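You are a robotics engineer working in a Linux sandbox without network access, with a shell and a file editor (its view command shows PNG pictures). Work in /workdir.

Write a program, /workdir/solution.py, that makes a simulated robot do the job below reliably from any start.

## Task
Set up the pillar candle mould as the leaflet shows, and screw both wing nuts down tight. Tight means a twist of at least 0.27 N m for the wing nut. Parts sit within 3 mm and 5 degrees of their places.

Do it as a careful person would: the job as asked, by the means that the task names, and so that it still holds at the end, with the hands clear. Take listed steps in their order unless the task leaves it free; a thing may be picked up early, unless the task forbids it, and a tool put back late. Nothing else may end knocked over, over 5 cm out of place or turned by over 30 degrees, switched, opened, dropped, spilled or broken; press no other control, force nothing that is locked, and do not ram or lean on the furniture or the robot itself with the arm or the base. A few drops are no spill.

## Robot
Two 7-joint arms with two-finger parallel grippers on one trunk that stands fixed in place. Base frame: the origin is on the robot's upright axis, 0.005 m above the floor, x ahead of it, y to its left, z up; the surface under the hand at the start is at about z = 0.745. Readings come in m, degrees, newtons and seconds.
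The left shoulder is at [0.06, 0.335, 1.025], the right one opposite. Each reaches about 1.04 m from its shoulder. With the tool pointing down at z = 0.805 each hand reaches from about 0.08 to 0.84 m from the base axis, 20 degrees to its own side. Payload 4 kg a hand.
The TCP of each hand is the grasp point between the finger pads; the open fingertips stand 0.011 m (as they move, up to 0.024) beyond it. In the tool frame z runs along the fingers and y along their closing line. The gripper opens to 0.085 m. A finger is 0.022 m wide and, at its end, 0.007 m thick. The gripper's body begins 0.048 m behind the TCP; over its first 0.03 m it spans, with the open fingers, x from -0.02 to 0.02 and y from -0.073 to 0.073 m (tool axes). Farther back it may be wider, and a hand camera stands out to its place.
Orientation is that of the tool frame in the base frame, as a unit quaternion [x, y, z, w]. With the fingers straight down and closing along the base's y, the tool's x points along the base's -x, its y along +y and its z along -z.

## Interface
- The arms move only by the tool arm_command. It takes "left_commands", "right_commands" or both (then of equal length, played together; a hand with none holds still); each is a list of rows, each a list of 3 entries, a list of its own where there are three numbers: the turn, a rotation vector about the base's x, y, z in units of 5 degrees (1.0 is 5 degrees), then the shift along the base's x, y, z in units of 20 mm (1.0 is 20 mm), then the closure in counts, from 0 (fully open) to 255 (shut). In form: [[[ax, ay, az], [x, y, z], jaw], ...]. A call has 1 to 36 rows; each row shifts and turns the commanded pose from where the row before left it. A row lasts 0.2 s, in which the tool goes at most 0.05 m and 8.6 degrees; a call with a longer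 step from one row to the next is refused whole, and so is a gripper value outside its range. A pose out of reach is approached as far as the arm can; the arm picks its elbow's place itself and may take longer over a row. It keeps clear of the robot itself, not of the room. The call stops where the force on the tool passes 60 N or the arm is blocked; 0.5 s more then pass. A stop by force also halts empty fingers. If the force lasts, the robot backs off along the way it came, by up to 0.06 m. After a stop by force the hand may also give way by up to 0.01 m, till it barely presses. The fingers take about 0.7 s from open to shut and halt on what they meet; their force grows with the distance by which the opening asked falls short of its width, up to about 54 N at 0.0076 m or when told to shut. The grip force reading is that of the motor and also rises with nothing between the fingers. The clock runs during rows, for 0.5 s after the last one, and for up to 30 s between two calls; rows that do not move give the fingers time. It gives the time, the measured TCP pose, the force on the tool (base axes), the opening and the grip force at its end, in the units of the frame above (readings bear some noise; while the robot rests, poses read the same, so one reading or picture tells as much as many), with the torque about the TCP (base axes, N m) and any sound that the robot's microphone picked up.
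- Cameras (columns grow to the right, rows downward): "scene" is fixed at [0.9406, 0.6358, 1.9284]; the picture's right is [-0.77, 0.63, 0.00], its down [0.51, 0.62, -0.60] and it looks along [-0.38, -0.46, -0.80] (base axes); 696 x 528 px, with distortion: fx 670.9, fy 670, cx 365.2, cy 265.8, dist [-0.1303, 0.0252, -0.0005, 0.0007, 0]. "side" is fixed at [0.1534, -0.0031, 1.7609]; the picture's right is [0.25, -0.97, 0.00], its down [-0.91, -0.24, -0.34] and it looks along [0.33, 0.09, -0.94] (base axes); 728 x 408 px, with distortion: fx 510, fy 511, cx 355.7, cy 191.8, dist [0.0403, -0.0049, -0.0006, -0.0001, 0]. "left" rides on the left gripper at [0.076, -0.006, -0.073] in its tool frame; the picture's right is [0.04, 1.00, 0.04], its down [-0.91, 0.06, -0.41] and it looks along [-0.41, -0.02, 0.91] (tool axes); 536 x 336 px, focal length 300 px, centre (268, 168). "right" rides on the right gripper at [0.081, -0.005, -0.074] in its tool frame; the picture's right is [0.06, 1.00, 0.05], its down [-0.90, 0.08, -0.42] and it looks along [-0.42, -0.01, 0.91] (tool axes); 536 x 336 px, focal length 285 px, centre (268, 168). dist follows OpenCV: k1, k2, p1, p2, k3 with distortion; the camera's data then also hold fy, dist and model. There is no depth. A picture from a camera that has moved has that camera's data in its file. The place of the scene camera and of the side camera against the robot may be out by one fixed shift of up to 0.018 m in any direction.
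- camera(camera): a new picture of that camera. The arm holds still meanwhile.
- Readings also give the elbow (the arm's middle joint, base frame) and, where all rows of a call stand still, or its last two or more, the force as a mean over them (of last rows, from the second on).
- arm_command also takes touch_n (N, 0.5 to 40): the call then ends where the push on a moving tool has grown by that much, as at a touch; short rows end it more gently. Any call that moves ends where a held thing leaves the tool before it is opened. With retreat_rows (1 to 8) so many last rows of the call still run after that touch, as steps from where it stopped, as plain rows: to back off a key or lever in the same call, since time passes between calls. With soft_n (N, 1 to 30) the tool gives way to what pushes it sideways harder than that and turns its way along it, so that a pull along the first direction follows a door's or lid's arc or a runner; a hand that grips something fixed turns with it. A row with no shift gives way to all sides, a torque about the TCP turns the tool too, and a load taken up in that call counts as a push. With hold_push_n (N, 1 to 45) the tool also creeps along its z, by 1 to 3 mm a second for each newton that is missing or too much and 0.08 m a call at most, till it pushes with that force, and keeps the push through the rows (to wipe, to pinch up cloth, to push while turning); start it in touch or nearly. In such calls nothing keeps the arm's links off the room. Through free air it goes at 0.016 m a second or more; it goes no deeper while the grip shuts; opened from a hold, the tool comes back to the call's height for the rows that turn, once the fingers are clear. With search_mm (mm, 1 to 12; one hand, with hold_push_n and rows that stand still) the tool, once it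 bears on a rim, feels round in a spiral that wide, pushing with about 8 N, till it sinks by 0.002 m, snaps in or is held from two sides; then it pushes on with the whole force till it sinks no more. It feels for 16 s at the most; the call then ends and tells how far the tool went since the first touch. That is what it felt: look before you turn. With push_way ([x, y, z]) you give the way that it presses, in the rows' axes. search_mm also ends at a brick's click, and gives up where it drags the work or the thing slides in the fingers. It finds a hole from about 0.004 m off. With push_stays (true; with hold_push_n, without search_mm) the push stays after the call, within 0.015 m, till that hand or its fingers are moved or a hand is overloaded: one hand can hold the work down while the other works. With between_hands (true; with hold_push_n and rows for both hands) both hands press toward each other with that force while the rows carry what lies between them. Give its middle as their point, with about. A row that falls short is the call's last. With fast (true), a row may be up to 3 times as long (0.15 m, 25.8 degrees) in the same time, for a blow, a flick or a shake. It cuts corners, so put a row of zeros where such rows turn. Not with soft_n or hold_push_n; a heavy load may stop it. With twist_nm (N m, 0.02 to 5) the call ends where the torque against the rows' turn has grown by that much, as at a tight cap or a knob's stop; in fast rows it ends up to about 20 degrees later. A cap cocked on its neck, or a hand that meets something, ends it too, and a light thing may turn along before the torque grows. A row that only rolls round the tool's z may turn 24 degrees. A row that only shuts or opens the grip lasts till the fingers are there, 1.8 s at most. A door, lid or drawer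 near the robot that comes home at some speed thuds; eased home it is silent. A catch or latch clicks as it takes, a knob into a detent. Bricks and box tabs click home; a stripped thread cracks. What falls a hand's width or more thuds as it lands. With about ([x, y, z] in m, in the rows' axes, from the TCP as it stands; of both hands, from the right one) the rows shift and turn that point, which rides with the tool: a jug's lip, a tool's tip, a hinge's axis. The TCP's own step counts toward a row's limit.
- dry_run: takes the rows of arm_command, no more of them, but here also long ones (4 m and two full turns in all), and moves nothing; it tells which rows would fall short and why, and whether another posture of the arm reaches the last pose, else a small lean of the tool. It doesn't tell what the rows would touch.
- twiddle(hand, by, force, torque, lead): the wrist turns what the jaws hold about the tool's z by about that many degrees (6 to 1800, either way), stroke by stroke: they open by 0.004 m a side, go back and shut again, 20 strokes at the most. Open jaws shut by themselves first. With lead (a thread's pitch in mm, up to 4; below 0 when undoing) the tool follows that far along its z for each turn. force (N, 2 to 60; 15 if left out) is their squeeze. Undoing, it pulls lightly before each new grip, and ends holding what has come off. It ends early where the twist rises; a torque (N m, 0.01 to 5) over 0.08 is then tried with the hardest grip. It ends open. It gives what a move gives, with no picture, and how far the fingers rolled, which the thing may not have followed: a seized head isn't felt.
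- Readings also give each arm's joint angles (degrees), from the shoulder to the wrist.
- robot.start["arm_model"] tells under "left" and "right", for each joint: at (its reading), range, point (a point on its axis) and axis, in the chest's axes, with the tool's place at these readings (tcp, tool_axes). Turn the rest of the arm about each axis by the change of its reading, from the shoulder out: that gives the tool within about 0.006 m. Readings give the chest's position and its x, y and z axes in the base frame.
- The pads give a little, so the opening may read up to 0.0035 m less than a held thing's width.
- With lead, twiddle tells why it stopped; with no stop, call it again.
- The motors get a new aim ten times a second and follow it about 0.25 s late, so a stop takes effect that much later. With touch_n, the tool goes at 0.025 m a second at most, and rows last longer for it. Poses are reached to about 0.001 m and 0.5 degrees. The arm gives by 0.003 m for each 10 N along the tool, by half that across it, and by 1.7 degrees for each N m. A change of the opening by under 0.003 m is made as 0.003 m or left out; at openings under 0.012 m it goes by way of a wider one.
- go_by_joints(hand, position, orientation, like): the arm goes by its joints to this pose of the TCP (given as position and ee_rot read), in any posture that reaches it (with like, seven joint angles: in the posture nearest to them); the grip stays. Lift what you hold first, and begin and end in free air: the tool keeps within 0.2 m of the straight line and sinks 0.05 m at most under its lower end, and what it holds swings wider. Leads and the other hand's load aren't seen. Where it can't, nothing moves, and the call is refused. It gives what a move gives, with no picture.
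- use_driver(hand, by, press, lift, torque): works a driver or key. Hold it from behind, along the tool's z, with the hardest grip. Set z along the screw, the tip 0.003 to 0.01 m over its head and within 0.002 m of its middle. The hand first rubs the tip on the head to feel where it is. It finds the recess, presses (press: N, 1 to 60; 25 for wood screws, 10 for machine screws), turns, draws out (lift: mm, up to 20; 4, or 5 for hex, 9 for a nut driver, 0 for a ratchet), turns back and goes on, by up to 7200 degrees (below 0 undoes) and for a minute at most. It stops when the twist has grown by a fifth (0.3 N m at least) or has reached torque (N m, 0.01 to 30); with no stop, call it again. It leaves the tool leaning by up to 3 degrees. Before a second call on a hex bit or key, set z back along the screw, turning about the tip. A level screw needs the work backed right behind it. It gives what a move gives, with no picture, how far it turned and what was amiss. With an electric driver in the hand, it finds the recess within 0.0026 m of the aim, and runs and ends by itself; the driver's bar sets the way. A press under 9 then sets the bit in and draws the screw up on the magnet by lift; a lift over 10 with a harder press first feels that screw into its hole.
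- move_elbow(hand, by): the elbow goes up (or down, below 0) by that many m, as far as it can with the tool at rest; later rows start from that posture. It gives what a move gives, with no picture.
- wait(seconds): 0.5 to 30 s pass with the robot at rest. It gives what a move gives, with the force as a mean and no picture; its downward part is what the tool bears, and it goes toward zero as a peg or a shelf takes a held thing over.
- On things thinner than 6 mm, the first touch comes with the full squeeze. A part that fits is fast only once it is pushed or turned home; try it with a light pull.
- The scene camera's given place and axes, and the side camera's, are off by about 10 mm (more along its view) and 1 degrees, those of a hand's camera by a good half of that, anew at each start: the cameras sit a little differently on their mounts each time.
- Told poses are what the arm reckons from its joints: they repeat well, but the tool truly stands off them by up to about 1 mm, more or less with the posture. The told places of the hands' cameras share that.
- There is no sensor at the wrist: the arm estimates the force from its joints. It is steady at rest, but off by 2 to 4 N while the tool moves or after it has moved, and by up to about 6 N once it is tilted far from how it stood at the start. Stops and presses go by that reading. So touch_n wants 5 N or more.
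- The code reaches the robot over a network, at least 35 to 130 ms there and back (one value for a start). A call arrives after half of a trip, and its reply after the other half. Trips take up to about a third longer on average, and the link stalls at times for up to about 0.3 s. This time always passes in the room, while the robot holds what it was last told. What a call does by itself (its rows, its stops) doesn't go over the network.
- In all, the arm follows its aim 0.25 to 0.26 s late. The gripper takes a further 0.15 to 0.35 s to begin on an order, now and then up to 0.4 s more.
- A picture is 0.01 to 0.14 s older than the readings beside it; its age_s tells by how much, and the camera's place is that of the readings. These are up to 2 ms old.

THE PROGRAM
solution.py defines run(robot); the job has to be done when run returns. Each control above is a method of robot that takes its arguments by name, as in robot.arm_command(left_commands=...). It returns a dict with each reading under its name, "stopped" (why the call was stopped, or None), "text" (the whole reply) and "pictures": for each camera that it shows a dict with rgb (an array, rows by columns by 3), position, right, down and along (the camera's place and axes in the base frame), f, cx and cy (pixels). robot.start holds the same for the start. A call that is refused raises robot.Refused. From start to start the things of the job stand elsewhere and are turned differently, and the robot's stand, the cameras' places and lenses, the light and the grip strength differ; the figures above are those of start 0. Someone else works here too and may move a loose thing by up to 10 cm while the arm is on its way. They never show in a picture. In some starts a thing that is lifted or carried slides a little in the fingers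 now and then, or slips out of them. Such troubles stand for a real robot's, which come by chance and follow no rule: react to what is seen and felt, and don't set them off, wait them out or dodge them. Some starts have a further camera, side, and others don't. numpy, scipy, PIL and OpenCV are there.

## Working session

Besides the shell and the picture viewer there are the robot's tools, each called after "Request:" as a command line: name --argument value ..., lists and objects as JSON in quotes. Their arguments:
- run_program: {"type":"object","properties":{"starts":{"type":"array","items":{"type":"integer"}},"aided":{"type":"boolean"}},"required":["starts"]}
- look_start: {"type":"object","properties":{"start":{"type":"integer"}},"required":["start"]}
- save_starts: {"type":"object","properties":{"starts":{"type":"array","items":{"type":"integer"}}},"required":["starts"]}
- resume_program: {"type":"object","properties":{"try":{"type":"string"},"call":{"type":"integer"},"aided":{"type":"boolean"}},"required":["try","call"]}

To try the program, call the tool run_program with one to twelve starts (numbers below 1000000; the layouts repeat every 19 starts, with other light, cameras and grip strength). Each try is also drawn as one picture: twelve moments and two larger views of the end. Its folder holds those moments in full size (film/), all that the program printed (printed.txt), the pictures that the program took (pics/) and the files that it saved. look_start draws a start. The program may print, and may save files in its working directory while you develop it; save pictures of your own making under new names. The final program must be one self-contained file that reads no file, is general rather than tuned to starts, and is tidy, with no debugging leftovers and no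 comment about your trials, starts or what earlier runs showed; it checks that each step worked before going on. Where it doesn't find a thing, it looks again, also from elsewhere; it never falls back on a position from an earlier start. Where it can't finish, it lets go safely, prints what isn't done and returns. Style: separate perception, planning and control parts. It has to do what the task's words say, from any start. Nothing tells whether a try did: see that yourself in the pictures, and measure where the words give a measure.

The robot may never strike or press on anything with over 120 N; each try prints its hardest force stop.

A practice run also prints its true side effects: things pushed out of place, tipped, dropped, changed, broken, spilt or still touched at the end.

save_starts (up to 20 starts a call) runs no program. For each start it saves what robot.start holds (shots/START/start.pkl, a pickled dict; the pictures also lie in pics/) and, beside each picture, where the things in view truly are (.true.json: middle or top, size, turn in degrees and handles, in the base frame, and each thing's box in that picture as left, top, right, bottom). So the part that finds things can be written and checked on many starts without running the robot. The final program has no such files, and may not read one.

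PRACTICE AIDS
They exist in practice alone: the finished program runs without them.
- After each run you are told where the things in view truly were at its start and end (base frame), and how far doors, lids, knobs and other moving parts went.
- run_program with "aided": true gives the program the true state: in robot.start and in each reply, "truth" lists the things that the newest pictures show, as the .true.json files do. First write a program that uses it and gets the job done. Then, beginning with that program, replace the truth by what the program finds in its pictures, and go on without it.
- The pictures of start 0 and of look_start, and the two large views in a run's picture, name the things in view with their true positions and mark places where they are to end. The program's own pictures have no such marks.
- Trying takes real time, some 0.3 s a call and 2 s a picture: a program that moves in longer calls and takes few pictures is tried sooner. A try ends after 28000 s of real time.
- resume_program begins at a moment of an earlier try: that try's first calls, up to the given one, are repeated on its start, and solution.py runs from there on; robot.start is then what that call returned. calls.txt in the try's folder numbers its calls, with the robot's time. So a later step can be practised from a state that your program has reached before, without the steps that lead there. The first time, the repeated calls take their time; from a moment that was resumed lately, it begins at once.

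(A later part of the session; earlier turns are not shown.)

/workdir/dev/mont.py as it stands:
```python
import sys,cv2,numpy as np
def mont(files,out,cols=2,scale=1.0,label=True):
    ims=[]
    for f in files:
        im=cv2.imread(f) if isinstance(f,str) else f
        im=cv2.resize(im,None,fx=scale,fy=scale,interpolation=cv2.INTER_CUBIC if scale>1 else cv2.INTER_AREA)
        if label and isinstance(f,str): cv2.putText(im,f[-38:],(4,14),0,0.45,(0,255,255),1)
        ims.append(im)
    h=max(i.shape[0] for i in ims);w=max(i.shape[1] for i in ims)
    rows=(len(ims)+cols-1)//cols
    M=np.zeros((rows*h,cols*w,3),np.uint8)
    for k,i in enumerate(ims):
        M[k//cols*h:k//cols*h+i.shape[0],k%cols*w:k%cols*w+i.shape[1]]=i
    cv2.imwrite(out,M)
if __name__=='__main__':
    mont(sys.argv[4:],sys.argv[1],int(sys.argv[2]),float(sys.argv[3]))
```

View /workdir/view/a.png

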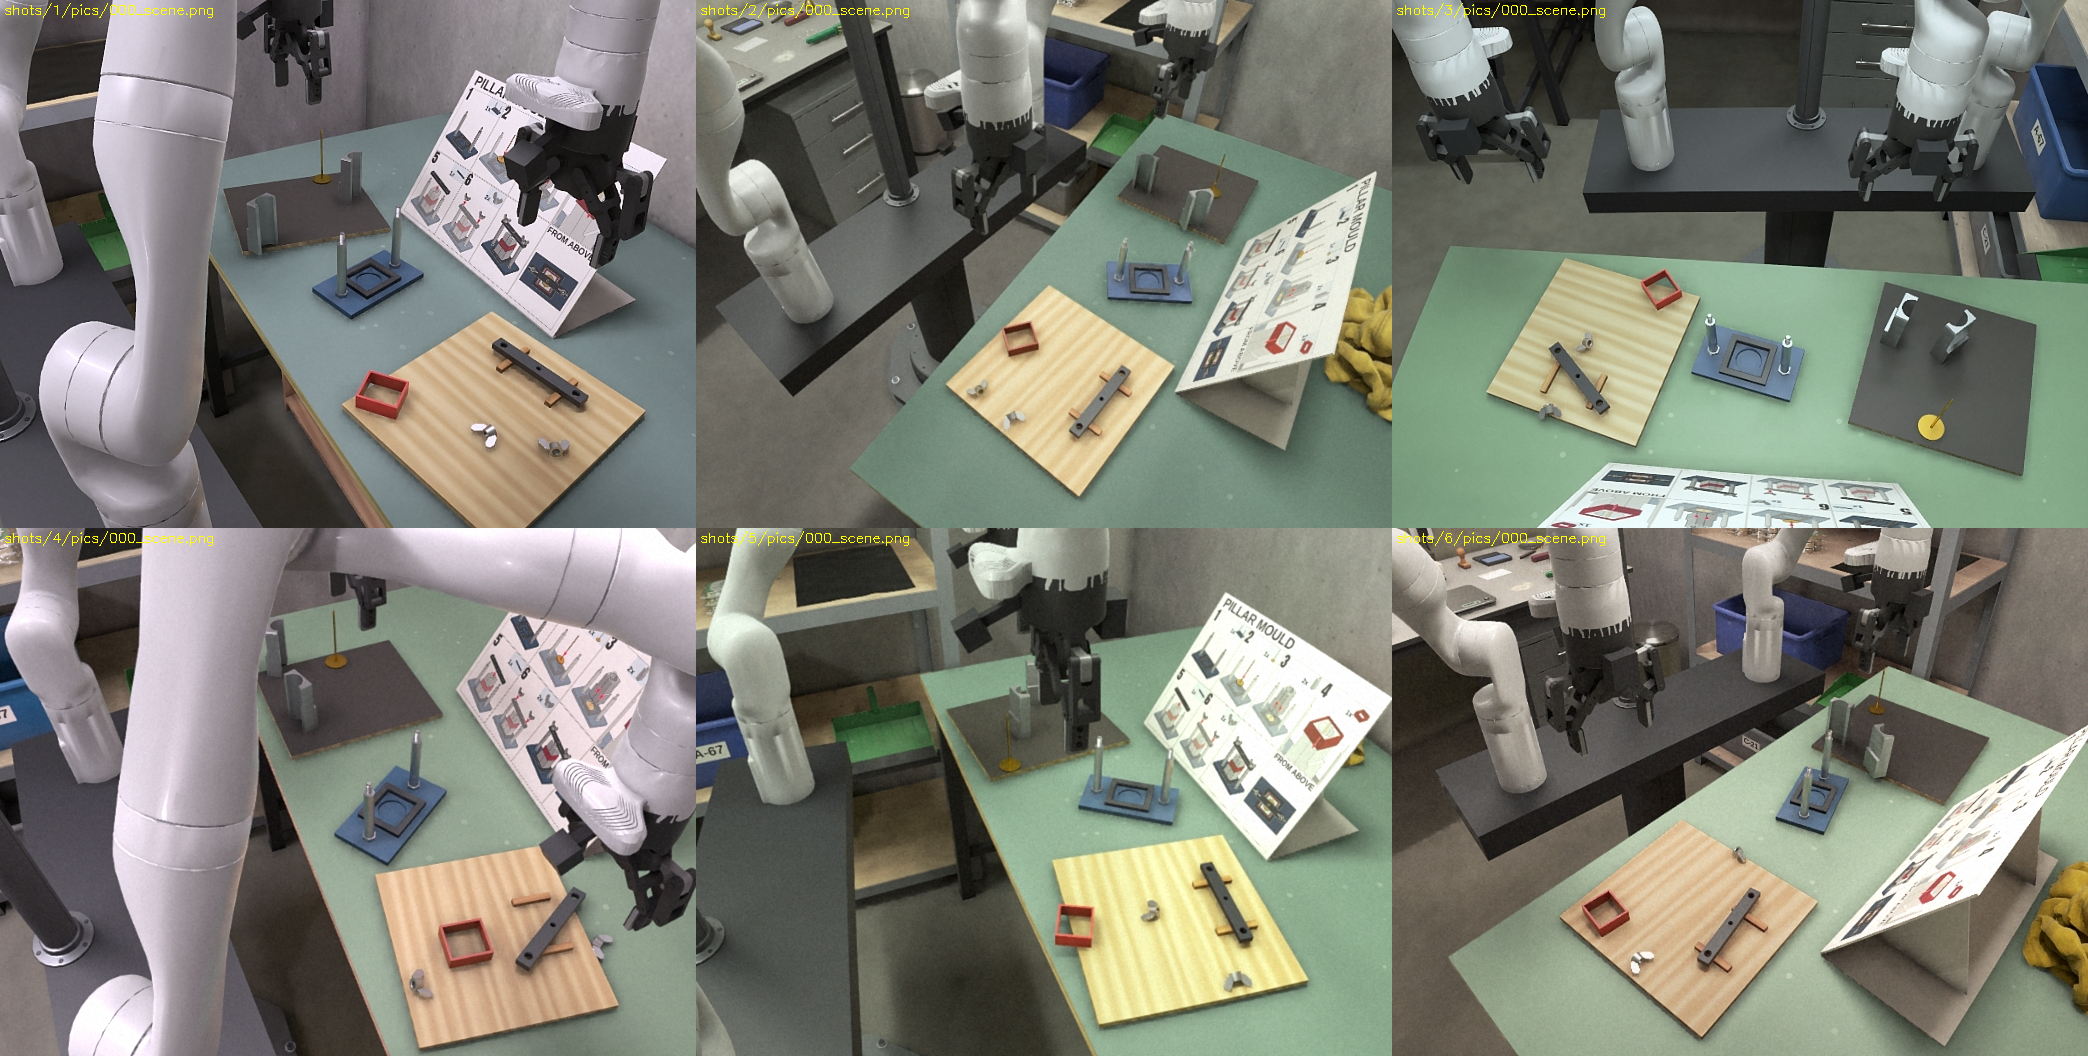

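View /workdir/view/b.png

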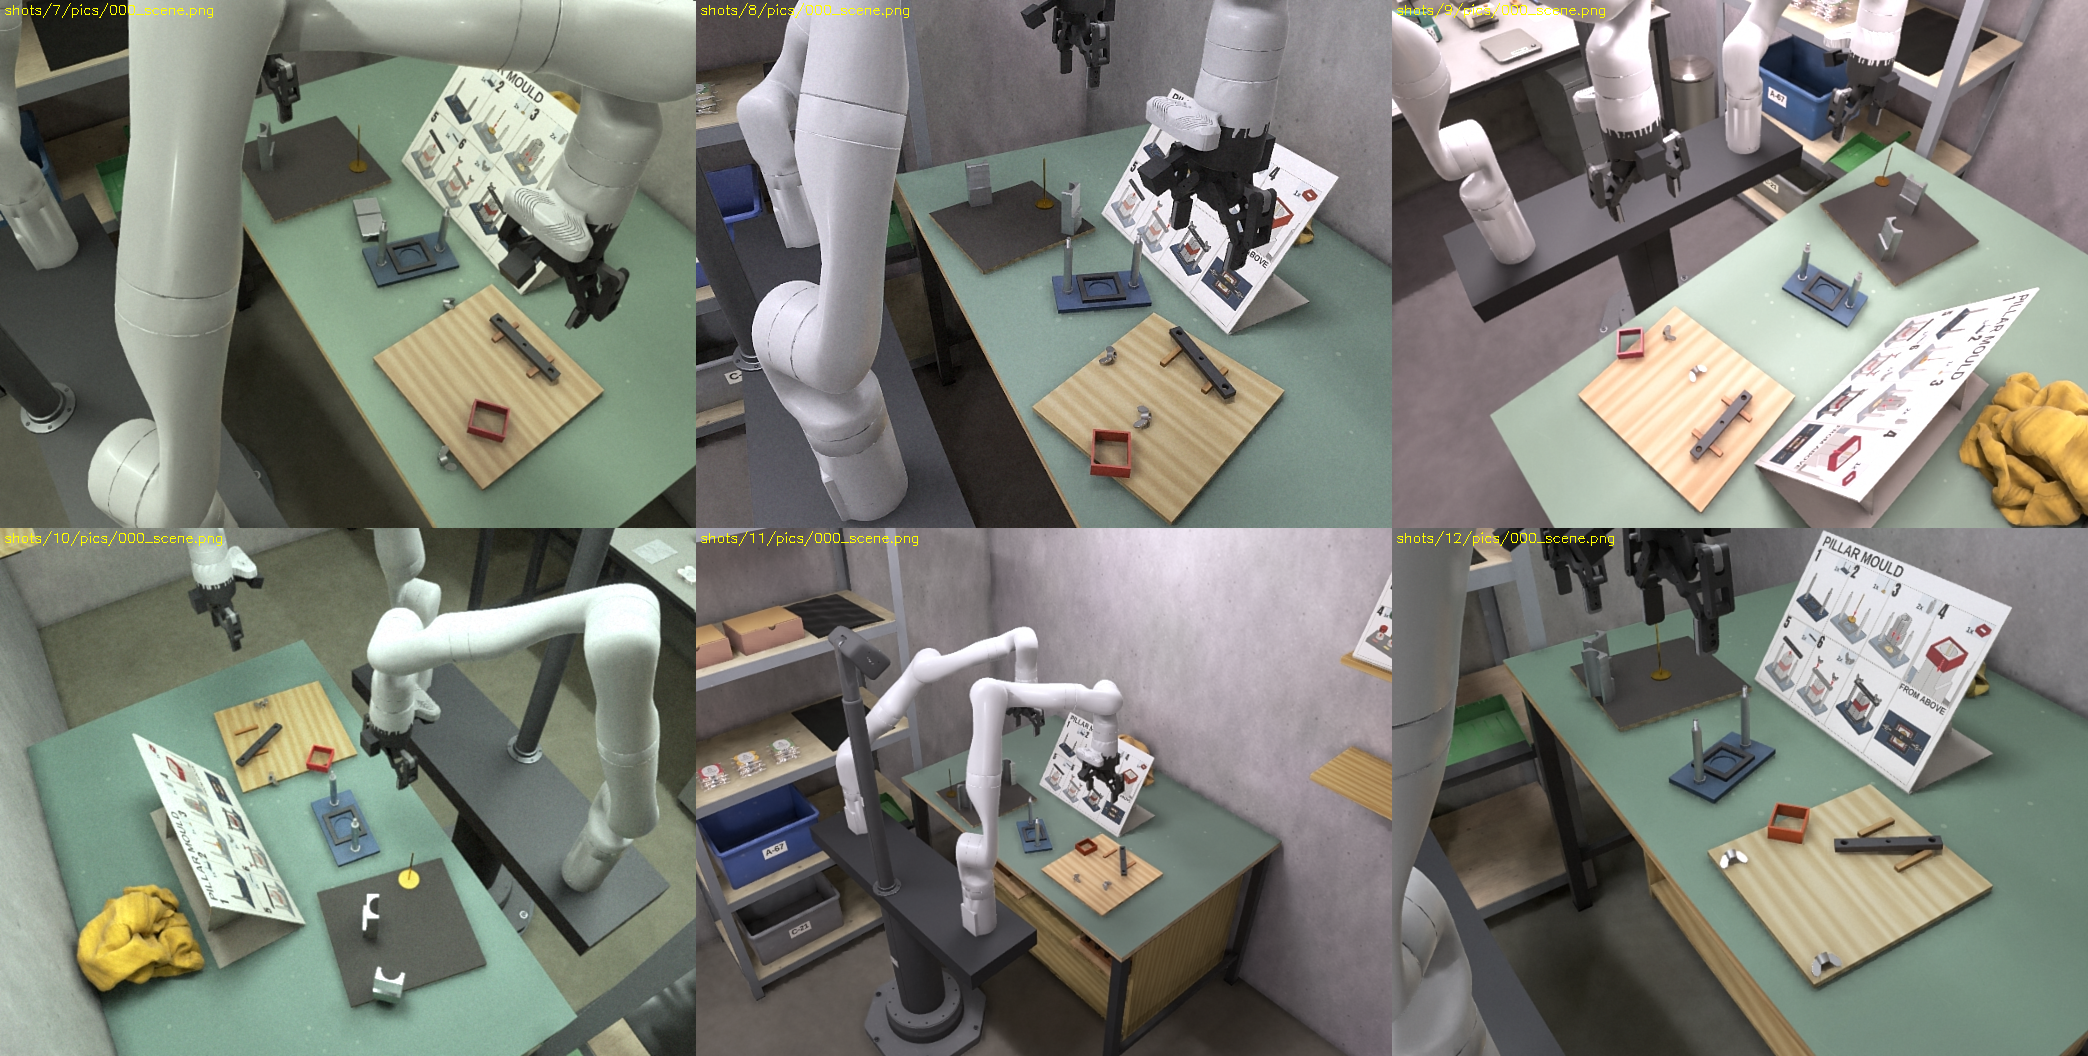

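View /workdir/view/c.png

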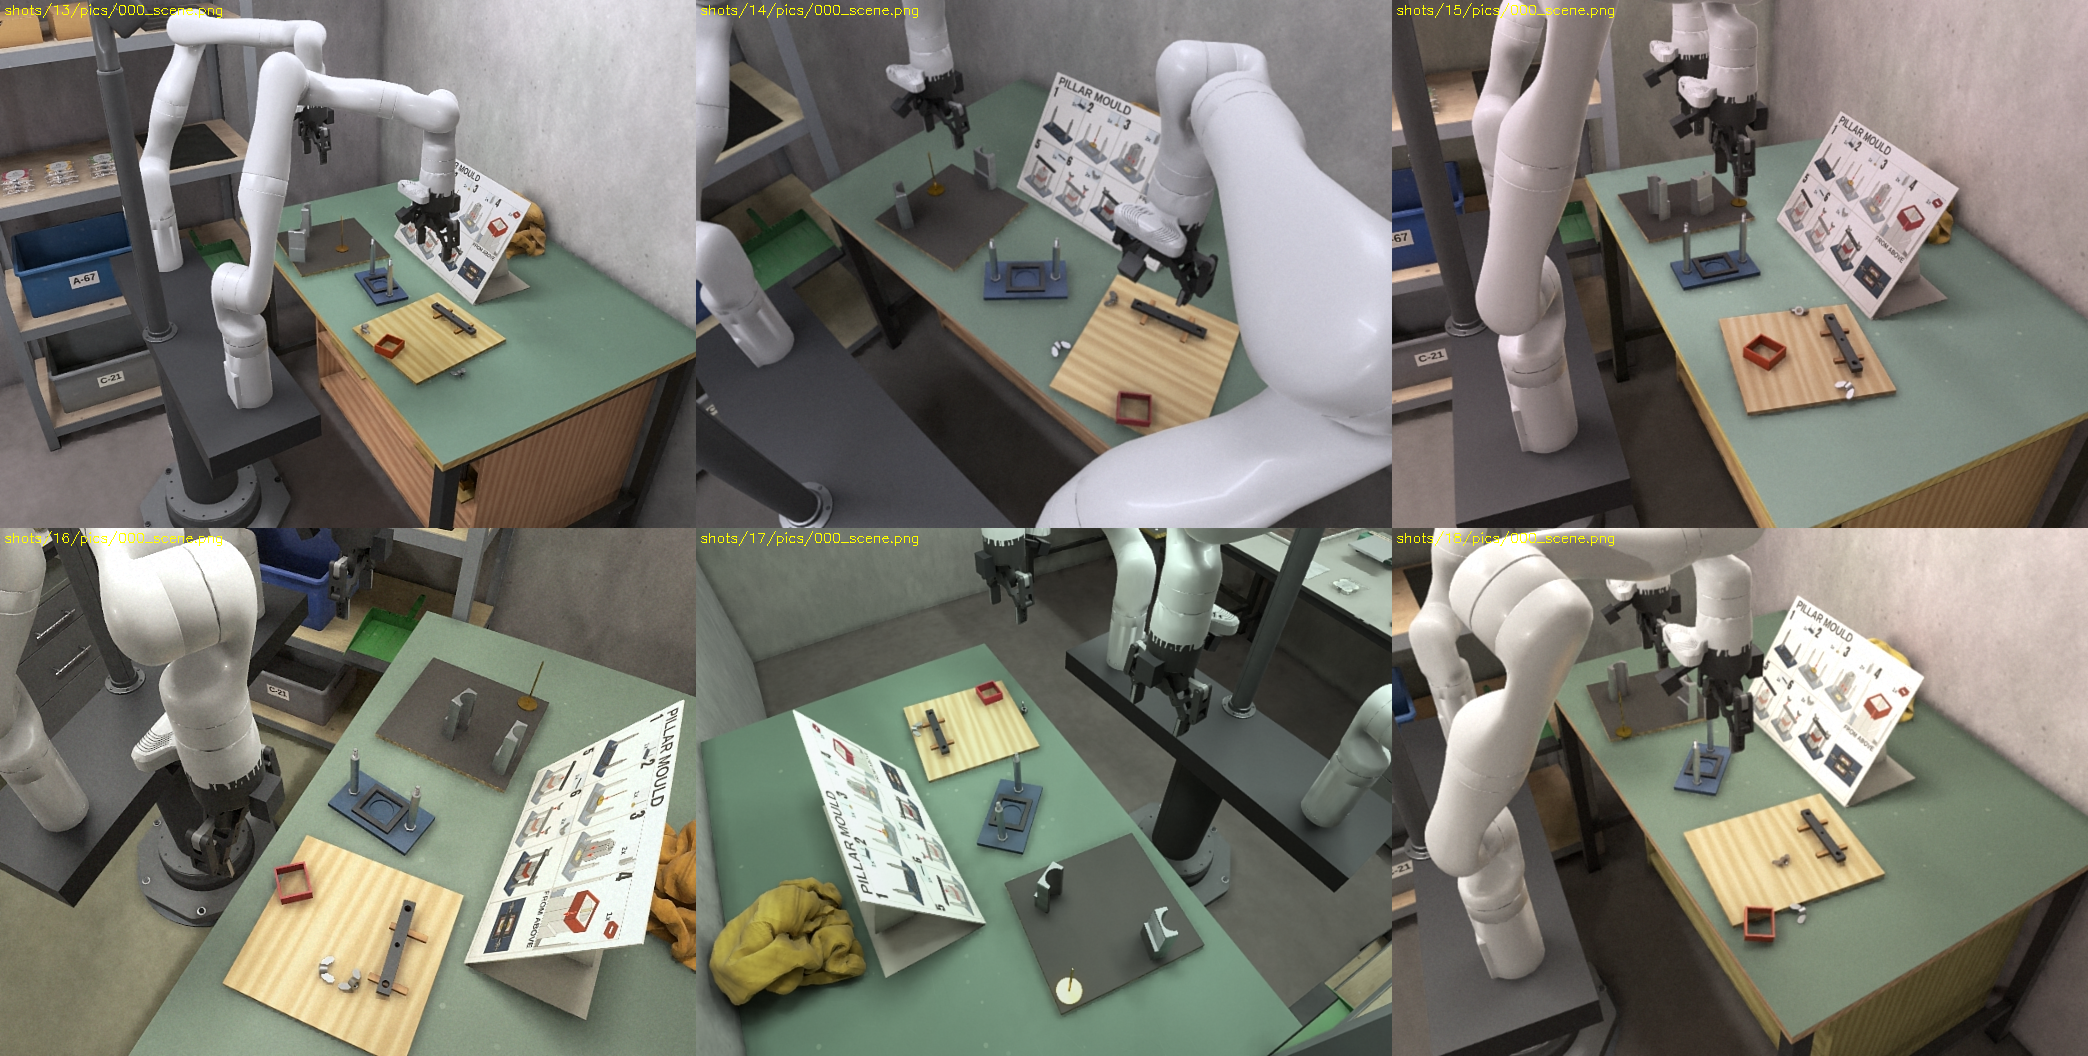

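Request:
save_starts --starts '[19,20,21,22,23,24,25,26,27,28,29,30,31,32,33,34,35,36,37,45]'

```text
shots/19: start.pkl, pics/000_scene.true.json, pics/000_right.true.json, pics/000_left.true.json, pics/000_side.true.json
shots/20: start.pkl, pics/000_scene.true.json, pics/000_right.true.json, pics/000_left.true.json, pics/000_side.true.json
shots/21: start.pkl, pics/000_scene.true.json, pics/000_right.true.json, pics/000_left.true.json, pics/000_side.true.json
shots/22: start.pkl, pics/000_scene.true.json, pics/000_right.true.json, pics/000_left.true.json, pics/000_side.true.json
shots/23: start.pkl, pics/000_scene.true.json, pics/000_right.true.json, pics/000_left.true.json, pics/000_side.true.json
shots/24: start.pkl, pics/000_scene.true.json, pics/000_right.true.json, pics/000_left.true.json, pics/000_side.true.json
shots/25: start.pkl, pics/000_scene.true.json, pics/000_right.true.json, pics/000_left.true.json, pics/000_side.true.json
shots/26: start.pkl, pics/000_scene.true.json, pics/000_right.true.json, pics/000_left.true.json, pics/000_side.true.json
shots/27: start.pkl, pics/000_scene.true.json, pics/000_right.true.json, pics/000_left.true.json, pics/000_side.true.json
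shots/28: start.pkl, pics/000_scene.true.json, pics/000_right.true.json, pics/000_left.true.json, pics/000_side.true.json
shots/29: start.pkl, pics/000_scene.true.json, pics/000_right.true.json, pics/000_left.true.json, pics/000_side.true.json
shots/30: start.pkl, pics/000_scene.true.json, pics/000_right.true.json, pics/000_left.true.json, pics/000_side.true.json
shots/31: start.pkl, pics/000_scene.true.json, pics/000_right.true.json, pics/000_left.true.json, pics/000_side.true.json
shots/32: start.pkl, pics/000_scene.true.json, pics/000_right.true.json, pics/000_left.true.json, pics/000_side.true.json
shots/33: start.pkl, pics/000_scene.true.json, pics/000_right.true.json, pics/000_left.true.json, pics/000_side.true.json
shots/34: start.pkl, pics/000_scene.true.json, pics/000_right.true.json, pics/000_left.true.json, pics/000_side.true.json
shots/35: start.pkl, pics/000_scene.true.json, pics/000_right.true.json, pics/000_left.true.json, pics/000_side.true.json
shots/36: start.pkl, pics/000_scene.true.json, pics/000_right.true.json, pics/000_left.true.json, pics/000_side.true.json
shots/37: start.pkl, pics/000_scene.true.json, pics/000_right.true.json, pics/000_left.true.json, pics/000_side.true.json
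shots/45: start.pkl, pics/000_scene.true.json, pics/000_right.true.json, pics/000_left.true.json, pics/000_side.true.json
```

```bash
cd /workdir && cat > dev/truth.py <<'E'
import json,pickle,glob,sys
def truth(s):
    th={}
    for f in sorted(glob.glob(f'/workdir/shots/{s}/pics/*.true.json')):
        for t in json.load(open(f))['things']:
            th[(t['name'],tuple(t['centre']))]=t
    return [th[k] for k in sorted(th)]
if __name__=='__main__':
  for s in sys.argv[1:]:
    print('--- start',s)
    for t in truth(s): print(' ',t['name'].ljust(18),t['centre'],t['size'],t['yaw'],t['tilt'],t['foot_top_z'])
E
python3 dev/truth.py 19 26 45 37; python3 - <<'E'
import sys; sys.path.insert(0,'/workdir/dev')
from truth import truth
for s in list(range(19,38))+[45]:
    T=truth(s)
    print(s,s%19,[(t['name'][:7],t['tilt']) for t in T if t['tilt']>0 or t['name']=='wing nut'])
E
```

```text
--- start 19
  clamp band         [0.49, -0.258, 0.767] [0.049, 0.054, 0.021] 121.0 0 [0.756, 0.777]
  mould base         [0.547, -0.068, 0.808] [0.162, 0.092, 0.125] 105.0 0 [0.745, 0.87]
  mould clamp board  [0.612, -0.299, 0.755] [0.25, 0.278, 0.02] -88.0 0 [0.745, 0.765]
  mould half         [0.492, 0.377, 0.804] [0.027, 0.048, 0.096] 47.0 0 [0.756, 0.852]
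  mould half         [0.557, 0.354, 0.804] [0.027, 0.048, 0.096] -4.0 0 [0.756, 0.852]
  mould half board   [0.59, 0.278, 0.751] [0.263, 0.261, 0.011] -94.0 0 [0.745, 0.756]
  top bar            [0.698, -0.285, 0.77] [0.145, 0.019, 0.01] 48.0 0 [0.765, 0.774]
  wick pin           [0.474, 0.194, 0.813] [0.04, 0.04, 0.113] -152.0 0 [0.756, 0.869]
  wing nut           [0.535, -0.188, 0.763] [0.037, 0.015, 0.021] -172.0 97 [0.754, 0.772]
  wing nut           [0.627, -0.183, 0.762] [0.037, 0.015, 0.021] 124.0 122 [0.748, 0.776]
--- start 26
  clamp band         [0.486, -0.426, 0.768] [0.049, 0.054, 0.021] 35.0 0 [0.757, 0.778]
  mould base         [0.608, -0.101, 0.808] [0.163, 0.092, 0.125] 161.0 0 [0.745, 0.871]
  mould clamp board  [0.549, -0.367, 0.756] [0.265, 0.27, 0.021] -91.0 0 [0.745, 0.766]
  mould half         [0.531, 0.287, 0.804] [0.027, 0.048, 0.096] -38.0 0 [0.757, 0.852]
  mould half         [0.616, 0.023, 0.759] [0.027, 0.048, 0.096] -2.0 90 [0.745, 0.772]
  mould half board   [0.603, 0.239, 0.751] [0.263, 0.272, 0.011] -98.0 0 [0.745, 0.757]
  mould leaflet      [0.843, -0.091, 0.878] [0.42, 0.193, 0.265] -99.0 0 [0.745, 1.011]
  top bar            [0.626, -0.369, 0.771] [0.145, 0.019, 0.01] -91.0 0 [0.766, 0.775]
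  wick pin           [0.683, 0.164, 0.813] [0.04, 0.04, 0.113] -101.0 0 [0.757, 0.869]
  wing nut           [0.401, -0.43, 0.754] [0.037, 0.015, 0.021] 78.0 88 [0.739, 0.768]
  wing nut           [0.595, -0.222, 0.754] [0.037, 0.015, 0.021] 41.0 86 [0.739, 0.769]
--- start 45
  clamp band         [0.486, -0.426, 0.768] [0.049, 0.054, 0.021] 35.0 0 [0.757, 0.778]
  mould base         [0.608, -0.101, 0.808] [0.163, 0.092, 0.125] 161.0 0 [0.745, 0.871]
  mould clamp board  [0.549, -0.367, 0.756] [0.265, 0.27, 0.021] -91.0 0 [0.745, 0.766]
  mould half         [0.531, 0.287, 0.804] [0.027, 0.048, 0.096] -38.0 0 [0.757, 0.852]
  mould half         [0.642, 0.042, 0.793] [0.027, 0.048, 0.096] 74.0 0 [0.745, 0.841]
  mould half board   [0.603, 0.239, 0.751] [0.263, 0.272, 0.011] -98.0 0 [0.745, 0.757]
  mould leaflet      [0.843, -0.091, 0.878] [0.42, 0.193, 0.265] -99.0 0 [0.745, 1.011]
  top bar            [0.626, -0.369, 0.771] [0.145, 0.019, 0.01] -91.0 0 [0.766, 0.775]
  wick pin           [0.683, 0.164, 0.813] [0.04, 0.04, 0.113] -101.0 0 [0.757, 0.869]
  wing nut           [0.403, -0.432, 0.754] [0.037, 0.015, 0.021] 75.0 85 [0.739, 0.77]
  wing nut           [0.598, -0.226, 0.755] [0.037, 0.015, 0.021] 48.0 83 [0.738, 0.771]
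--- start 37
  clamp band         [0.445, -0.448, 0.767] [0.048, 0.054, 0.021] -23.0 14 [0.748, 0.785]
  mould base         [0.525, -0.014, 0.81] [0.161, 0.091, 0.124] 53.0 0 [0.749, 0.872]
  mould clamp board  [0.559, -0.311, 0.759] [0.241, 0.302, 0.021] -91.0 0 [0.748, 0.769]
  mould half         [0.438, 0.329, 0.807] [0.026, 0.047, 0.095] 116.0 0 [0.76, 0.854]
  mould half         [0.565, 0.189, 0.807] [0.026, 0.047, 0.095] -168.0 0 [0.76, 0.854]
  mould half board   [0.5, 0.29, 0.754] [0.257, 0.262, 0.011] -92.0 0 [0.748, 0.76]
  mould leaflet      [0.815, -0.025, 0.881] [0.42, 0.193, 0.265] -84.0 0 [0.748, 1.014]
  top bar            [0.645, -0.313, 0.774] [0.144, 0.019, 0.009] -91.0 0 [0.769, 0.778]
  wick pin           [0.403, 0.179, 0.816] [0.04, 0.04, 0.112] -38.0 0 [0.76, 0.871]
  wing nut           [0.521, -0.445, 0.757] [0.037, 0.015, 0.021] -87.0 88 [0.743, 0.771]
  wing nut           [0.549, -0.333, 0.766] [0.037, 0.015, 0.021] -171.0 114 [0.755, 0.777]
19 0 [('wing nu', 97), ('wing nu', 122)]
20 1 [('wing nu', 114), ('wing nu', 114)]
21 2 [('wing nu', 114), ('wing nu', 114)]
22 3 [('wing nu', 114), ('wing nu', 129)]
23 4 [('top bar', 7), ('wing nu', 114), ('wing nu', 93)]
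24 5 [('wing nu', 114), ('wing nu', 114)]
25 6 [('wing nu', 142), ('wing nu', 97)]
26 7 [('mould h', 90), ('wing nu', 88), ('wing nu', 86)]
27 8 [('wing nu', 114), ('wing nu', 114)]
28 9 [('wing nu', 114), ('wing nu', 114)]
29 10 [('top bar', 6), ('wing nu', 114), ('wing nu', 140)]
30 11 [('top bar', 6), ('wing nu', 97), ('wing nu', 114)]
31 12 [('top bar', 6), ('wing nu', 114), ('wing nu', 97)]
32 13 [('wing nu', 114), ('wing nu', 114)]
33 14 [('wing nu', 97), ('wing nu', 114)]
34 15 [('wing nu', 114), ('wing nu', 119)]
35 16 [('wing nu', 114), ('wing nu', 114)]
36 17 [('wing nu', 0), ('wing nu', 96)]
37 18 [('clamp b', 14), ('wing nu', 88), ('wing nu', 114)]
45 7 [('wing nu', 85), ('wing nu', 83)]
```

Request:
look_start --start 12

```text
clock: 0.0
left_position: [0.4472, 0.1074, 1.0384]
left_ee_rot: [0.0, 1.0, 0.0, 0.0]
left_ft_force: [0.0, 0.0, 0.0]
left_ft_torque: [0.0, 0.0, 0.0]
left_width: 0.0851
left_grip_force: 0.0
left_joint angles: [8.1, 22.8, -32.2, 83.1, 12.2, 77.5, 139.1]
left_elbow: [0.2191, 0.3142, 1.4139]
right_position: [0.4045, -0.2189, 1.114]
right_ee_rot: [0.0, 1.0, 0.0, 0.001]
right_ft_force: [0.0, 0.0, 0.0]
right_ft_torque: [0.0, 0.0, 0.0]
right_width: 0.0851
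right_grip_force: 0.0
right_joint angles: [-37.6, 20.9, -78.5, 85.5, 20.5, 90.1, 139.9]
right_elbow: [0.1681, -0.426, 1.42]
chest position: [0.0001, 0.0001, 1.025]
chest axes: [[1.0, 0.0, 0.0], [0.0, 1.0, 0.0], [0.0, 0.0, 1.0]]
pictures: runs/003_start12/pics/000_scene.png, runs/003_start12/pics/000_right.png, runs/003_start12/pics/000_left.png, runs/003_start12/pics/000_side.png
```

```bash
cd /workdir && python3 dev/mont.py view/a.png 2 1.3 runs/003_start12/pics/000_{scene,side}.png; python3 dev/mont.py view/b.png 3 1 shots/{1,2,3,4,5,6,7,8,9,10,11,12}/pics/000_side.png
```

```text
(no output)
```

View /workdir/view/a.png

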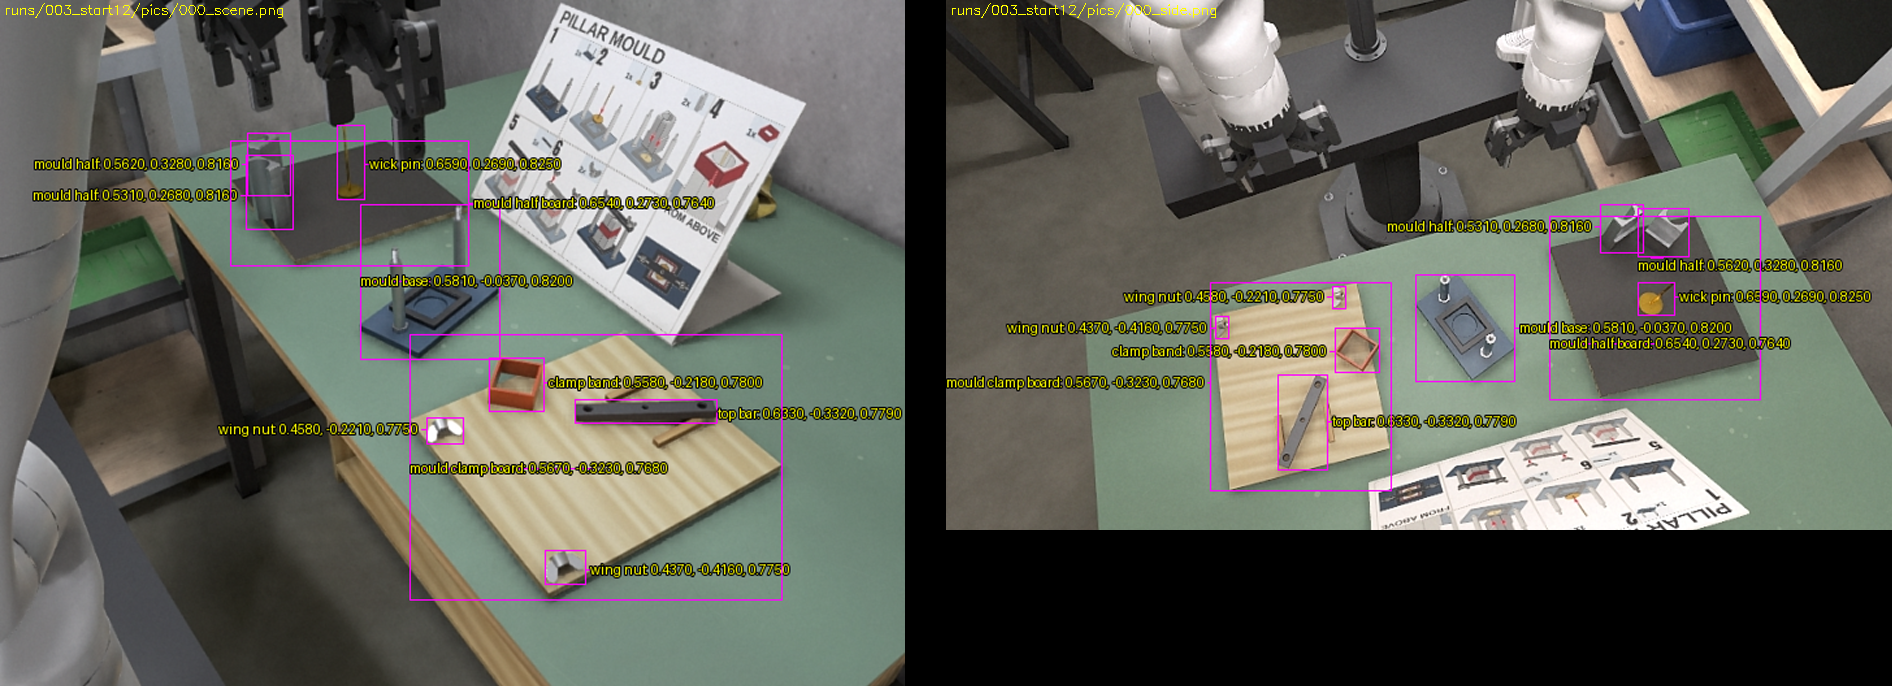

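```bash
cd /workdir && cat > dev/lib0.py <<'E'
import numpy as np, cv2, json, pickle, time
from scipy.spatial.transform import Rotation as Rot
def unit(v):
    v=np.asarray(v,float); return v/np.linalg.norm(v)
def rz(a): return Rot.from_euler('z',a,degrees=True).as_matrix()
def rax(ax,a): return Rot.from_rotvec(unit(ax)*np.radians(a)).as_matrix()
DOWN=np.diag([-1.,1,-1])
class Arm:
    def __init__(s,robot,side):
        s.robot,s.side=robot,side; s.read(robot.start); s.jaw=0
        c=robot.start['pictures'].get(side) or robot.camera(camera=side)['pictures'][side]
        s.cR=s.R.T@np.c_[c['right'],c['down'],c['along']]; s.cp=s.R.T@(c['position']-s.p)
    def read(s,r):
        s.last=r; s.p=np.array(r[s.side+'_position']); s.R=Rot.from_quat(r[s.side+'_ee_rot']).as_matrix()
        s.f=np.array(r[s.side+'_ft_force']); s.t=np.array(r[s.side+'_ft_torque']); s.w=r[s.side+'_width']
    def rows(s,p,R,step=0.04,ang=8):
        d=np.asarray(p)-s.p; w=Rot.from_matrix(R@s.R.T).as_rotvec(degrees=True)
        n=max(1,int(np.ceil(max(np.linalg.norm(d)/step,np.linalg.norm(w)/ang))))
        return [[list(w/n/5),list(d/n/0.02),s.jaw] for _ in range(n)]
    def send(s,rows,**k):
        r=s.robot.arm_command(**{s.side+'_commands':rows},**k); s.read(r); return r
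    def go(s,p,R=None,step=0.04,ang=8,**k):
        R=s.R if R is None else R
        rows=s.rows(p,R,step,ang)
        for i in range(0,len(rows),36):
            r=s.send(rows[i:i+36],**k)
            if r['stopped']: print('STOP',r['stopped']);break
        print(s.side,'go err',np.round((s.p-p)*1000,1),np.round(Rot.from_matrix(R@s.R.T).as_rotvec(degrees=True),2),'f',s.f,'j',r[s.side+'_joint angles'],'t',r['clock'],list(r['pictures']))
        return r
    def look(s,target,az,el,dist,shoot=True):
        """camera looks along azimuth az, el degrees below the horizon"""
        a=np.array([np.cos(np.radians(az))*np.cos(np.radians(el)),np.sin(np.radians(az))*np.cos(np.radians(el)),-np.sin(np.radians(el))])
        right=np.array([-np.sin(np.radians(az)),np.cos(np.radians(az)),0]); down=np.cross(a,right)
        R=Rot.from_matrix(np.c_[right,down,a]@s.cR.T).as_matrix(); p=np.asarray(target)-a*dist-R@s.cp
        s.go(p,R)
        if shoot: return s.robot.camera(camera=s.side)
E
cat dev/lib0.py - > solution.py <<'E'
def run(robot):
    L,Rr=Arm(robot,'left'),Arm(robot,'right')
    T=robot.start['truth']; print(T)
    import os; print(os.getcwd(), os.listdir('.'), os.cpu_count())
    g=lambda n:[np.array(t['centre']) for t in T if t['name']==n]
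    lf=g('mould leaflet')[0]
    L.go([0.4,0.4,1.1])
    Rr.go([0.45,0,1.05])
    for dy,dz,dx in [(0.1,0.05,-0.01),(-0.1,0.05,-0.01),(-0.1,-0.04,-0.06),(0.1,-0.04,-0.06)]:
        r=Rr.look(lf+[dx,dy,dz],0,50,0.19)
    print(r['text'])
    Rr.go([0.45,0,1.05],DOWN)
    b=g('mould base')[0]
    Rr.look(b,0,88,0.2); Rr.look(b,0,55,0.2); Rr.look(b,70,50,0.2)
    Rr.go(Rr.p+[0,0,0.1])
    for n in ['clamp band','top bar','wing nut']:
        for c in g(n):
            Rr.look(c,0,88,0.14); Rr.look(c,0,55,0.14)
    Rr.go([0.4,-0.3,1.05],DOWN)
    for n in ['mould half','wick pin']:
        for c in g(n):
            L.look(c,0,88,0.2); L.look(c,0,50,0.2);L.look(c,-80,50,0.2)
    print(L.last['text'])
E
```

```text
(no output)
```

Request:
run_program --starts '[14]' --aided true

```text
start 14: the program ran to its end; ended at 61 s after 53 calls; force stops 0; side effects: none; picture: runs/004_start14/film.png
truly, at the start (base frame, m): mould base middle [0.525, 0.068, 0.812], turned -46.0 degrees; wick pin middle [0.576, 0.431, 0.816], turned 77.0 degrees; mould half middle [0.677, 0.355, 0.807], turned 179.0 degrees; mould half middle [0.457, 0.396, 0.807], turned 154.0 degrees; clamp band middle [0.437, -0.279, 0.766], turned 35.0 degrees; top bar middle [0.637, -0.217, 0.768], turned -77.0 degrees; wing nut middle [0.449, -0.096, 0.751], turned -12.0 degrees; wing nut middle [0.604, -0.1, 0.761], turned -163.0 degrees; mould half board middle [0.555, 0.345, 0.75], turned -84.0 degrees; mould clamp board middle [0.554, -0.236, 0.754], turned -77.0 degrees; mould leaflet middle [0.828, 0.089, 0.877], turned -89.0 degrees
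truly, at the end (base frame, m): mould base middle [0.525, 0.068, 0.812], turned -46.0 degrees; wick pin middle [0.576, 0.431, 0.816], turned 77.0 degrees; mould half middle [0.677, 0.355, 0.807], turned 179.0 degrees; mould half middle [0.457, 0.396, 0.807], turned 154.0 degrees; clamp band middle [0.437, -0.279, 0.766], turned 35.0 degrees; top bar middle [0.637, -0.217, 0.768], turned -77.0 degrees; wing nut middle [0.449, -0.096, 0.751], turned -12.0 degrees; wing nut middle [0.604, -0.1, 0.761], turned -163.0 degrees; mould half board middle [0.555, 0.345, 0.75], turned -84.0 degrees; mould clamp board middle [0.554, -0.236, 0.754], turned -77.0 degrees
9, 3.1, 40.8, 115.4, 154.3] t 35.3 []
right go err [0.1 0.6 0.7] [-0.2   0.3  -0.06] f [-0.8 -0.8  0.2] j [1.5, 58.2, -47.8, 78.1, 53.1, 60.9, 116.4] t 37.4 []
right go err [-0.9  0.1 -0.5] [ 0.    0.   -0.34] f [-0.9  2.1 -1.1] j [-56.1, 22.7, -83.5, 99.0, 23.0, 79.2, 149.0] t 40.0 []
left go err [-49.1   5.5  28.3] [0.4  3.22 0.44] f [-0.9  0.4  0.7] j [-6.7, 69.8, -47.2, 14.6, 45.6, 117.0, 174.4] t 42.7 []
left go err [ 0.6  0.3 -0.1] [ 0.27  0.   -0.4 ] f [-0.6  0.9 -0.3] j [-34.8, 47.0, -59.1, 88.8, 56.2, 55.7, 137.9] t 44.7 []
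left go err [-18.5 -14.1  -0.6] [-2.000e-02  1.100e-01 -4.051e+01] f [-0.7 -0.4 -1.1] j [-40.3, 85.2, -114.8, 81.1, 92.3, 97.5, 175.4] t 47.3 []
left go err [-0.2  0.3  0.2] [-0.18 -0.04  0.11] f [1.3 0.5 0.6] j [-38.6, 65.0, -80.7, 76.8, 53.9, 105.3, 141.2] t 49.5 []
left go err [ 0.  -0.3  0.3] [0.08 0.22 0.04] f [ 0.   0.2 -0.9] j [-69.3, 53.3, -99.8, 127.5, 72.5, 68.2, 114.7] t 51.2 []
STOP stopped in row 9 (left hand): the arm was blocked; the commanded pose is now the measured one
left go err [-9.7 -4.6  2.1] [ -0.2    0.21 -23.82] f [-0.4 -1.3  0.7] j [-59.0, 93.5, -131.9, 113.5, 78.2, 111.9, 176.4] t 53.9 []
left go err [ 0.  -0.7  1.1] [ 0.1  -0.13 -0.29] f [-1.2 -0.2 -1. ] j [-23.1, 70.6, -73.4, 37.0, 63.2, 116.4, 164.7] t 56.4 []
left go err [ 0.1 -0.7  0.1] [-0.46  0.43 -0.27] f [ 0.7  1.  -0.1] j [-60.0, 56.8, -89.2, 106.3, 73.7, 69.9, 129.3] t 58.2 []
left go err [-17.1 -11.7   0.1] [  0.12   0.2  -39.4 ] f [-1.2 -1.4  0.7] j [-51.6, 92.8, -129.6, 96.3, 92.6, 111.8, 175.5] t 60.6 []
clock: 60.6
left_position: [0.5609, 0.4517, 0.9208]
left_ee_rot: [0.318, 0.935, -0.036, 0.154]
left_ft_force: [-1.2, -1.4, 0.7]
left_ft_torque: [0.34, -0.15, -0.09]
left_width: 0.0851
left_grip_force: 0.1
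left_joint angles: [-51.6, 92.8, -129.6, 96.3, 92.6, 111.8, 175.5]
left_elbow: [0.3091, 0.6691, 1.009]
left hand out of reach, approached as far as the arm can: row 6 (row 6: joint 7 at its end (1 is at the shoulder); short by 0.002 m and 3.0 degrees)
right_position: [0.3988, -0.3002, 1.0493]
right_ee_rot: [-0.003, 1.0, -0.001, -0.002]
right_ft_force: [-0.3, 1.2, -0.9]
right_ft_torque: [-0.11, -0.25, -0.03]
right_width: 0.0851
right_grip_force: 0.1
right_joint angles: [-55.8, 22.8, -83.3, 98.9, 23.1, 79.4, 148.8]
right_elbow: [0.139, -0.466, 1.415]
left joints allow a turn about the tool's z of: [0.0, -350.0]
chest position: [-0.0, -0.0001, 1.0248]
chest axes: [[1.0, 0.0, 0.0001], [0.0, 1.0, 0.0], [-0.0001, 0.0, 1.0]]
stops so far: 1
```

```bash
cd /workdir && ls runs/004_start14 runs/004_start14/pics | head -80; cut -c1-260 runs/004_start14/printed.txt | head -50; head -5 runs/004_start14/calls.txt
```

```text
runs/004_start14:
calls.txt
film
film.png
pics
printed.txt
solution.py

runs/004_start14/pics:
000_left.json
000_left.png
000_right.json
000_right.png
000_scene.json
000_scene.png
000_side.json
000_side.png
005_right.json
005_right.png
007_right.json
007_right.png
009_right.json
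009_right.png
011_right.json
011_right.png
015_right.json
015_right.png
017_right.json
017_right.png
020_right.json
020_right.png
023_right.json
023_right.png
026_right.json
026_right.png
028_right.json
028_right.png
031_right.json
031_right.png
033_right.json
033_right.png
035_right.json
035_right.png
038_right.json
038_right.png
040_right.json
040_right.png
044_left.json
044_left.png
046_left.json
046_left.png
048_left.json
048_left.png
051_left.json
051_left.png
053_left.json
053_left.png
055_left.json
055_left.png
058_left.json
058_left.png
060_left.json
060_left.png
062_left.json
062_left.png
[{'name': 'mould base', 'centre': [0.525, 0.068, 0.812], 'size': [0.174, 0.098, 0.134], 'yaw': -46.0, 'tilt': 0, 'foot_top_z': [0.745, 0.879]}, {'name': 'wick pin', 'centre': [0.576, 0.431, 0.816], 'size': [0.043, 0.043, 0.121], 'yaw': 77.0, 'tilt': 0, 'foot_t
/workdir/runs/004_start14 ['.link', 'solution.py', 'printed.txt', 'pics'] 2
left go err [-0.9  0.  -0.1] [0.   0.23 0.  ] f [ 0.  -0.4 -1.2] j [-73.2, 21.4, -85.2, 90.4, 21.4, 87.5, 167.5] t 1.6 []
right go err [ 0.1  0.9 -1. ] [ 0.23 -0.    0.11] f [-0.1  0.9 -1.4] j [12.8, 38.5, -57.0, 67.0, 31.6, 89.8, 116.6] t 3.4 []
right go err [-181.9 -100.    20. ] [-1.3  -6.53 -2.24] f [-2.4  0.9 -0.5] j [38.4, 64.4, -42.9, 2.9, 46.4, 109.2, 139.3] t 5.4 []
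right go err [-163.5   87.5   16.8] [-1.16 -5.27 -2.01] f [-0.6  0.5 -0.5] j [37.4, 65.2, -42.1, 1.6, 46.7, 108.4, 141.2] t 6.2 []
right go err [ 0.8 -0.6  0.2] [-0.27 -0.1  -0.04] f [-2.9  1.4 -0.2] j [22.6, 68.0, -38.7, 19.6, 44.1, 87.3, 141.5] t 8.0 []
right go err [  -1.2 -167.5   -0.6] [-0.36  0.26 -0.16] f [-1.5 -0.1 -0.3] j [30.2, 74.6, -37.0, 1.1, 44.7, 94.6, 146.5] t 9.2 []
taken
right go err [-0.5 -0.8  0.5] [0.23 0.23 0.  ] f [ 0.2  0.8 -0.6] j [17.1, 34.3, -44.5, 67.5, 23.7, 86.9, 122.4] t 12.0 []
right go err [-18.7 -12.5  26.6] [-0.82  4.63 -0.58] f [-0.2  1.3  0. ] j [31.0, 71.5, -38.3, 10.5, 23.8, 117.5, 135.5] t 14.3 []
right go err [ 0.5 -0.3  0.5] [0.01 0.06 0.07] f [-2.2  0.1 -0.8] j [31.7, 44.9, -27.3, 70.7, 28.3, 67.2, 113.6] t 16.1 []
right go err [-1.2  0.7 -0.8] [-0.11  0.1  -0.14] f [-2.5 -1.1  0.4] j [5.5, 50.5, -59.8, 82.7, 46.7, 59.9, 175.5] t 18.5 []
right go err [ 0.6 -0.3 -0. ] [-0.01 -0.02  0.16] f [-2.2 -0.3  0.5] j [3.3, 50.2, -75.0, 72.3, 50.1, 77.9, 175.4] t 19.9 []
right go err [-0.2 -0.2 -0.5] [-0.3  -0.06  0.25] f [-0.7  2.8 -2.7] j [-20.1, 61.7, -51.4, 83.4, 36.0, 81.6, 139.0] t 22.5 []
right go err [-0.7  0.5  0.3] [0.46 0.05 0.33] f [ 0.1  1.6 -0.3] j [-23.7, 38.6, -48.2, 122.0, 58.3, 38.6, 110.3] t 24.1 []
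right go err [-11.2  -2.8   0.7] [ 0.01  2.03 -0.23] f [-2.3  1.3 -1.7] j [7.4, 83.7, -44.3, 7.2, 40.7, 114.8, 163.7] t 27.2 []
right go err [ 0.3 -0.5  0.6] [-0.23 -0.27  0.06] f [-1.5  2.  -0.9] j [-12.2, 58.0, -50.0, 78.7, 53.1, 61.0, 128.6] t 29.3 []
right go err [-0.4  0.9 -0.5] [ 0.08  0.03 -0.19] f [ 1.4  0.3 -0.6] j [1.7, 68.6, -52.4, 68.5, 33.8, 84.4, 126.8] t 31.1 []
right go err [ 0.2 -0.2 -0. ] [-0.11 -0.28  0.07] f [-0.5  0.8 -1.7] j [4.7, 46.8, -45.6, 107.0, 55.8, 47.1, 94.3] t 32.8 []
right go err [-7.4 -0.3 -0.2] [0.08 1.68 0.12] f [-0.6  1.2 -0.9] j [18.2, 85.7, -47.9, 3.1, 40.8, 115.4, 154.3] t 35.3 []
right go err [0.1 0.6 0.7] [-0.2   0.3  -0.06] f [-0.8 -0.8  0.2] j [1.5, 58.2, -47.8, 78.1, 53.1, 60.9, 116.4] t 37.4 []
right go err [-0.9  0.1 -0.5] [ 0.    0.   -0.34] f [-0.9  2.1 -1.1] j [-56.1, 22.7, -83.5, 99.0, 23.0, 79.2, 149.0] t 40.0 []
left go err [-49.1   5.5  28.3] [0.4  3.22 0.44] f [-0.9  0.4  0.7] j [-6.7, 69.8, -47.2, 14.6, 45.6, 117.0, 174.4] t 42.7 []
left go err [ 0.6  0.3 -0.1] [ 0.27  0.   -0.4 ] f [-0.6  0.9 -0.3] j [-34.8, 47.0, -59.1, 88.8, 56.2, 55.7, 137.9] t 44.7 []
left go err [-18.5 -14.1  -0.6] [-2.000e-02  1.100e-01 -4.051e+01] f [-0.7 -0.4 -1.1] j [-40.3, 85.2, -114.8, 81.1, 92.3, 97.5, 175.4] t 47.3 []
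left go err [-0.2  0.3  0.2] [-0.18 -0.04  0.11] f [1.3 0.5 0.6] j [-38.6, 65.0, -80.7, 76.8, 53.9, 105.3, 141.2] t 49.5 []
left go err [ 0.  -0.3  0.3] [0.08 0.22 0.04] f [ 0.   0.2 -0.9] j [-69.3, 53.3, -99.8, 127.5, 72.5, 68.2, 114.7] t 51.2 []
STOP stopped in row 9 (left hand): the arm was blocked; the commanded pose is now the measured one
left go err [-9.7 -4.6  2.1] [ -0.2    0.21 -23.82] f [-0.4 -1.3  0.7] j [-59.0, 93.5, -131.9, 113.5, 78.2, 111.9, 176.4] t 53.9 []
left go err [ 0.  -0.7  1.1] [ 0.1  -0.13 -0.29] f [-1.2 -0.2 -1. ] j [-23.1, 70.6, -73.4, 37.0, 63.2, 116.4, 164.7] t 56.4 []
left go err [ 0.1 -0.7  0.1] [-0.46  0.43 -0.27] f [ 0.7  1.  -0.1] j [-60.0, 56.8, -89.2, 106.3, 73.7, 69.9, 129.3] t 58.2 []
left go err [-17.1 -11.7   0.1] [  0.12   0.2  -39.4 ] f [-1.2 -1.4  0.7] j [-51.6, 92.8, -129.6, 96.3, 92.6, 111.8, 175.5] t 60.6 []
clock: 60.6
left_position: [0.5609, 0.4517, 0.9208]
left_ee_rot: [0.318, 0.935, -0.036, 0.154]
left_ft_force: [-1.2, -1.4, 0.7]
left_ft_torque: [0.34, -0.15, -0.09]
left_width: 0.0851
left_grip_force: 0.1
left_joint angles: [-51.6, 92.8, -129.6, 96.3, 92.6, 111.8, 175.5]
left_elbow: [0.3091, 0.6691, 1.009]
left hand out of reach, approached as far as the arm can: row 6 (row 6: joint 7 at its end (1 is at the shoulder); short by 0.002 m and 3.0 degrees)
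right_position: [0.3988, -0.3002, 1.0493]
right_ee_rot: [-0.003, 1.0, -0.001, -0.002]
right_ft_force: [-0.3, 1.2, -0.9]
right_ft_torque: [-0.11, -0.25, -0.03]
right_width: 0.0851
right_grip_force: 0.1
right_joint angles: [-55.8, 22.8, -83.3, 98.9, 23.1, 79.4, 148.8]
1 1.6 s arm_command
2 3.4 s arm_command
3 5.4 s arm_command
4 5.5 s camera
5 6.2 s arm_command
```

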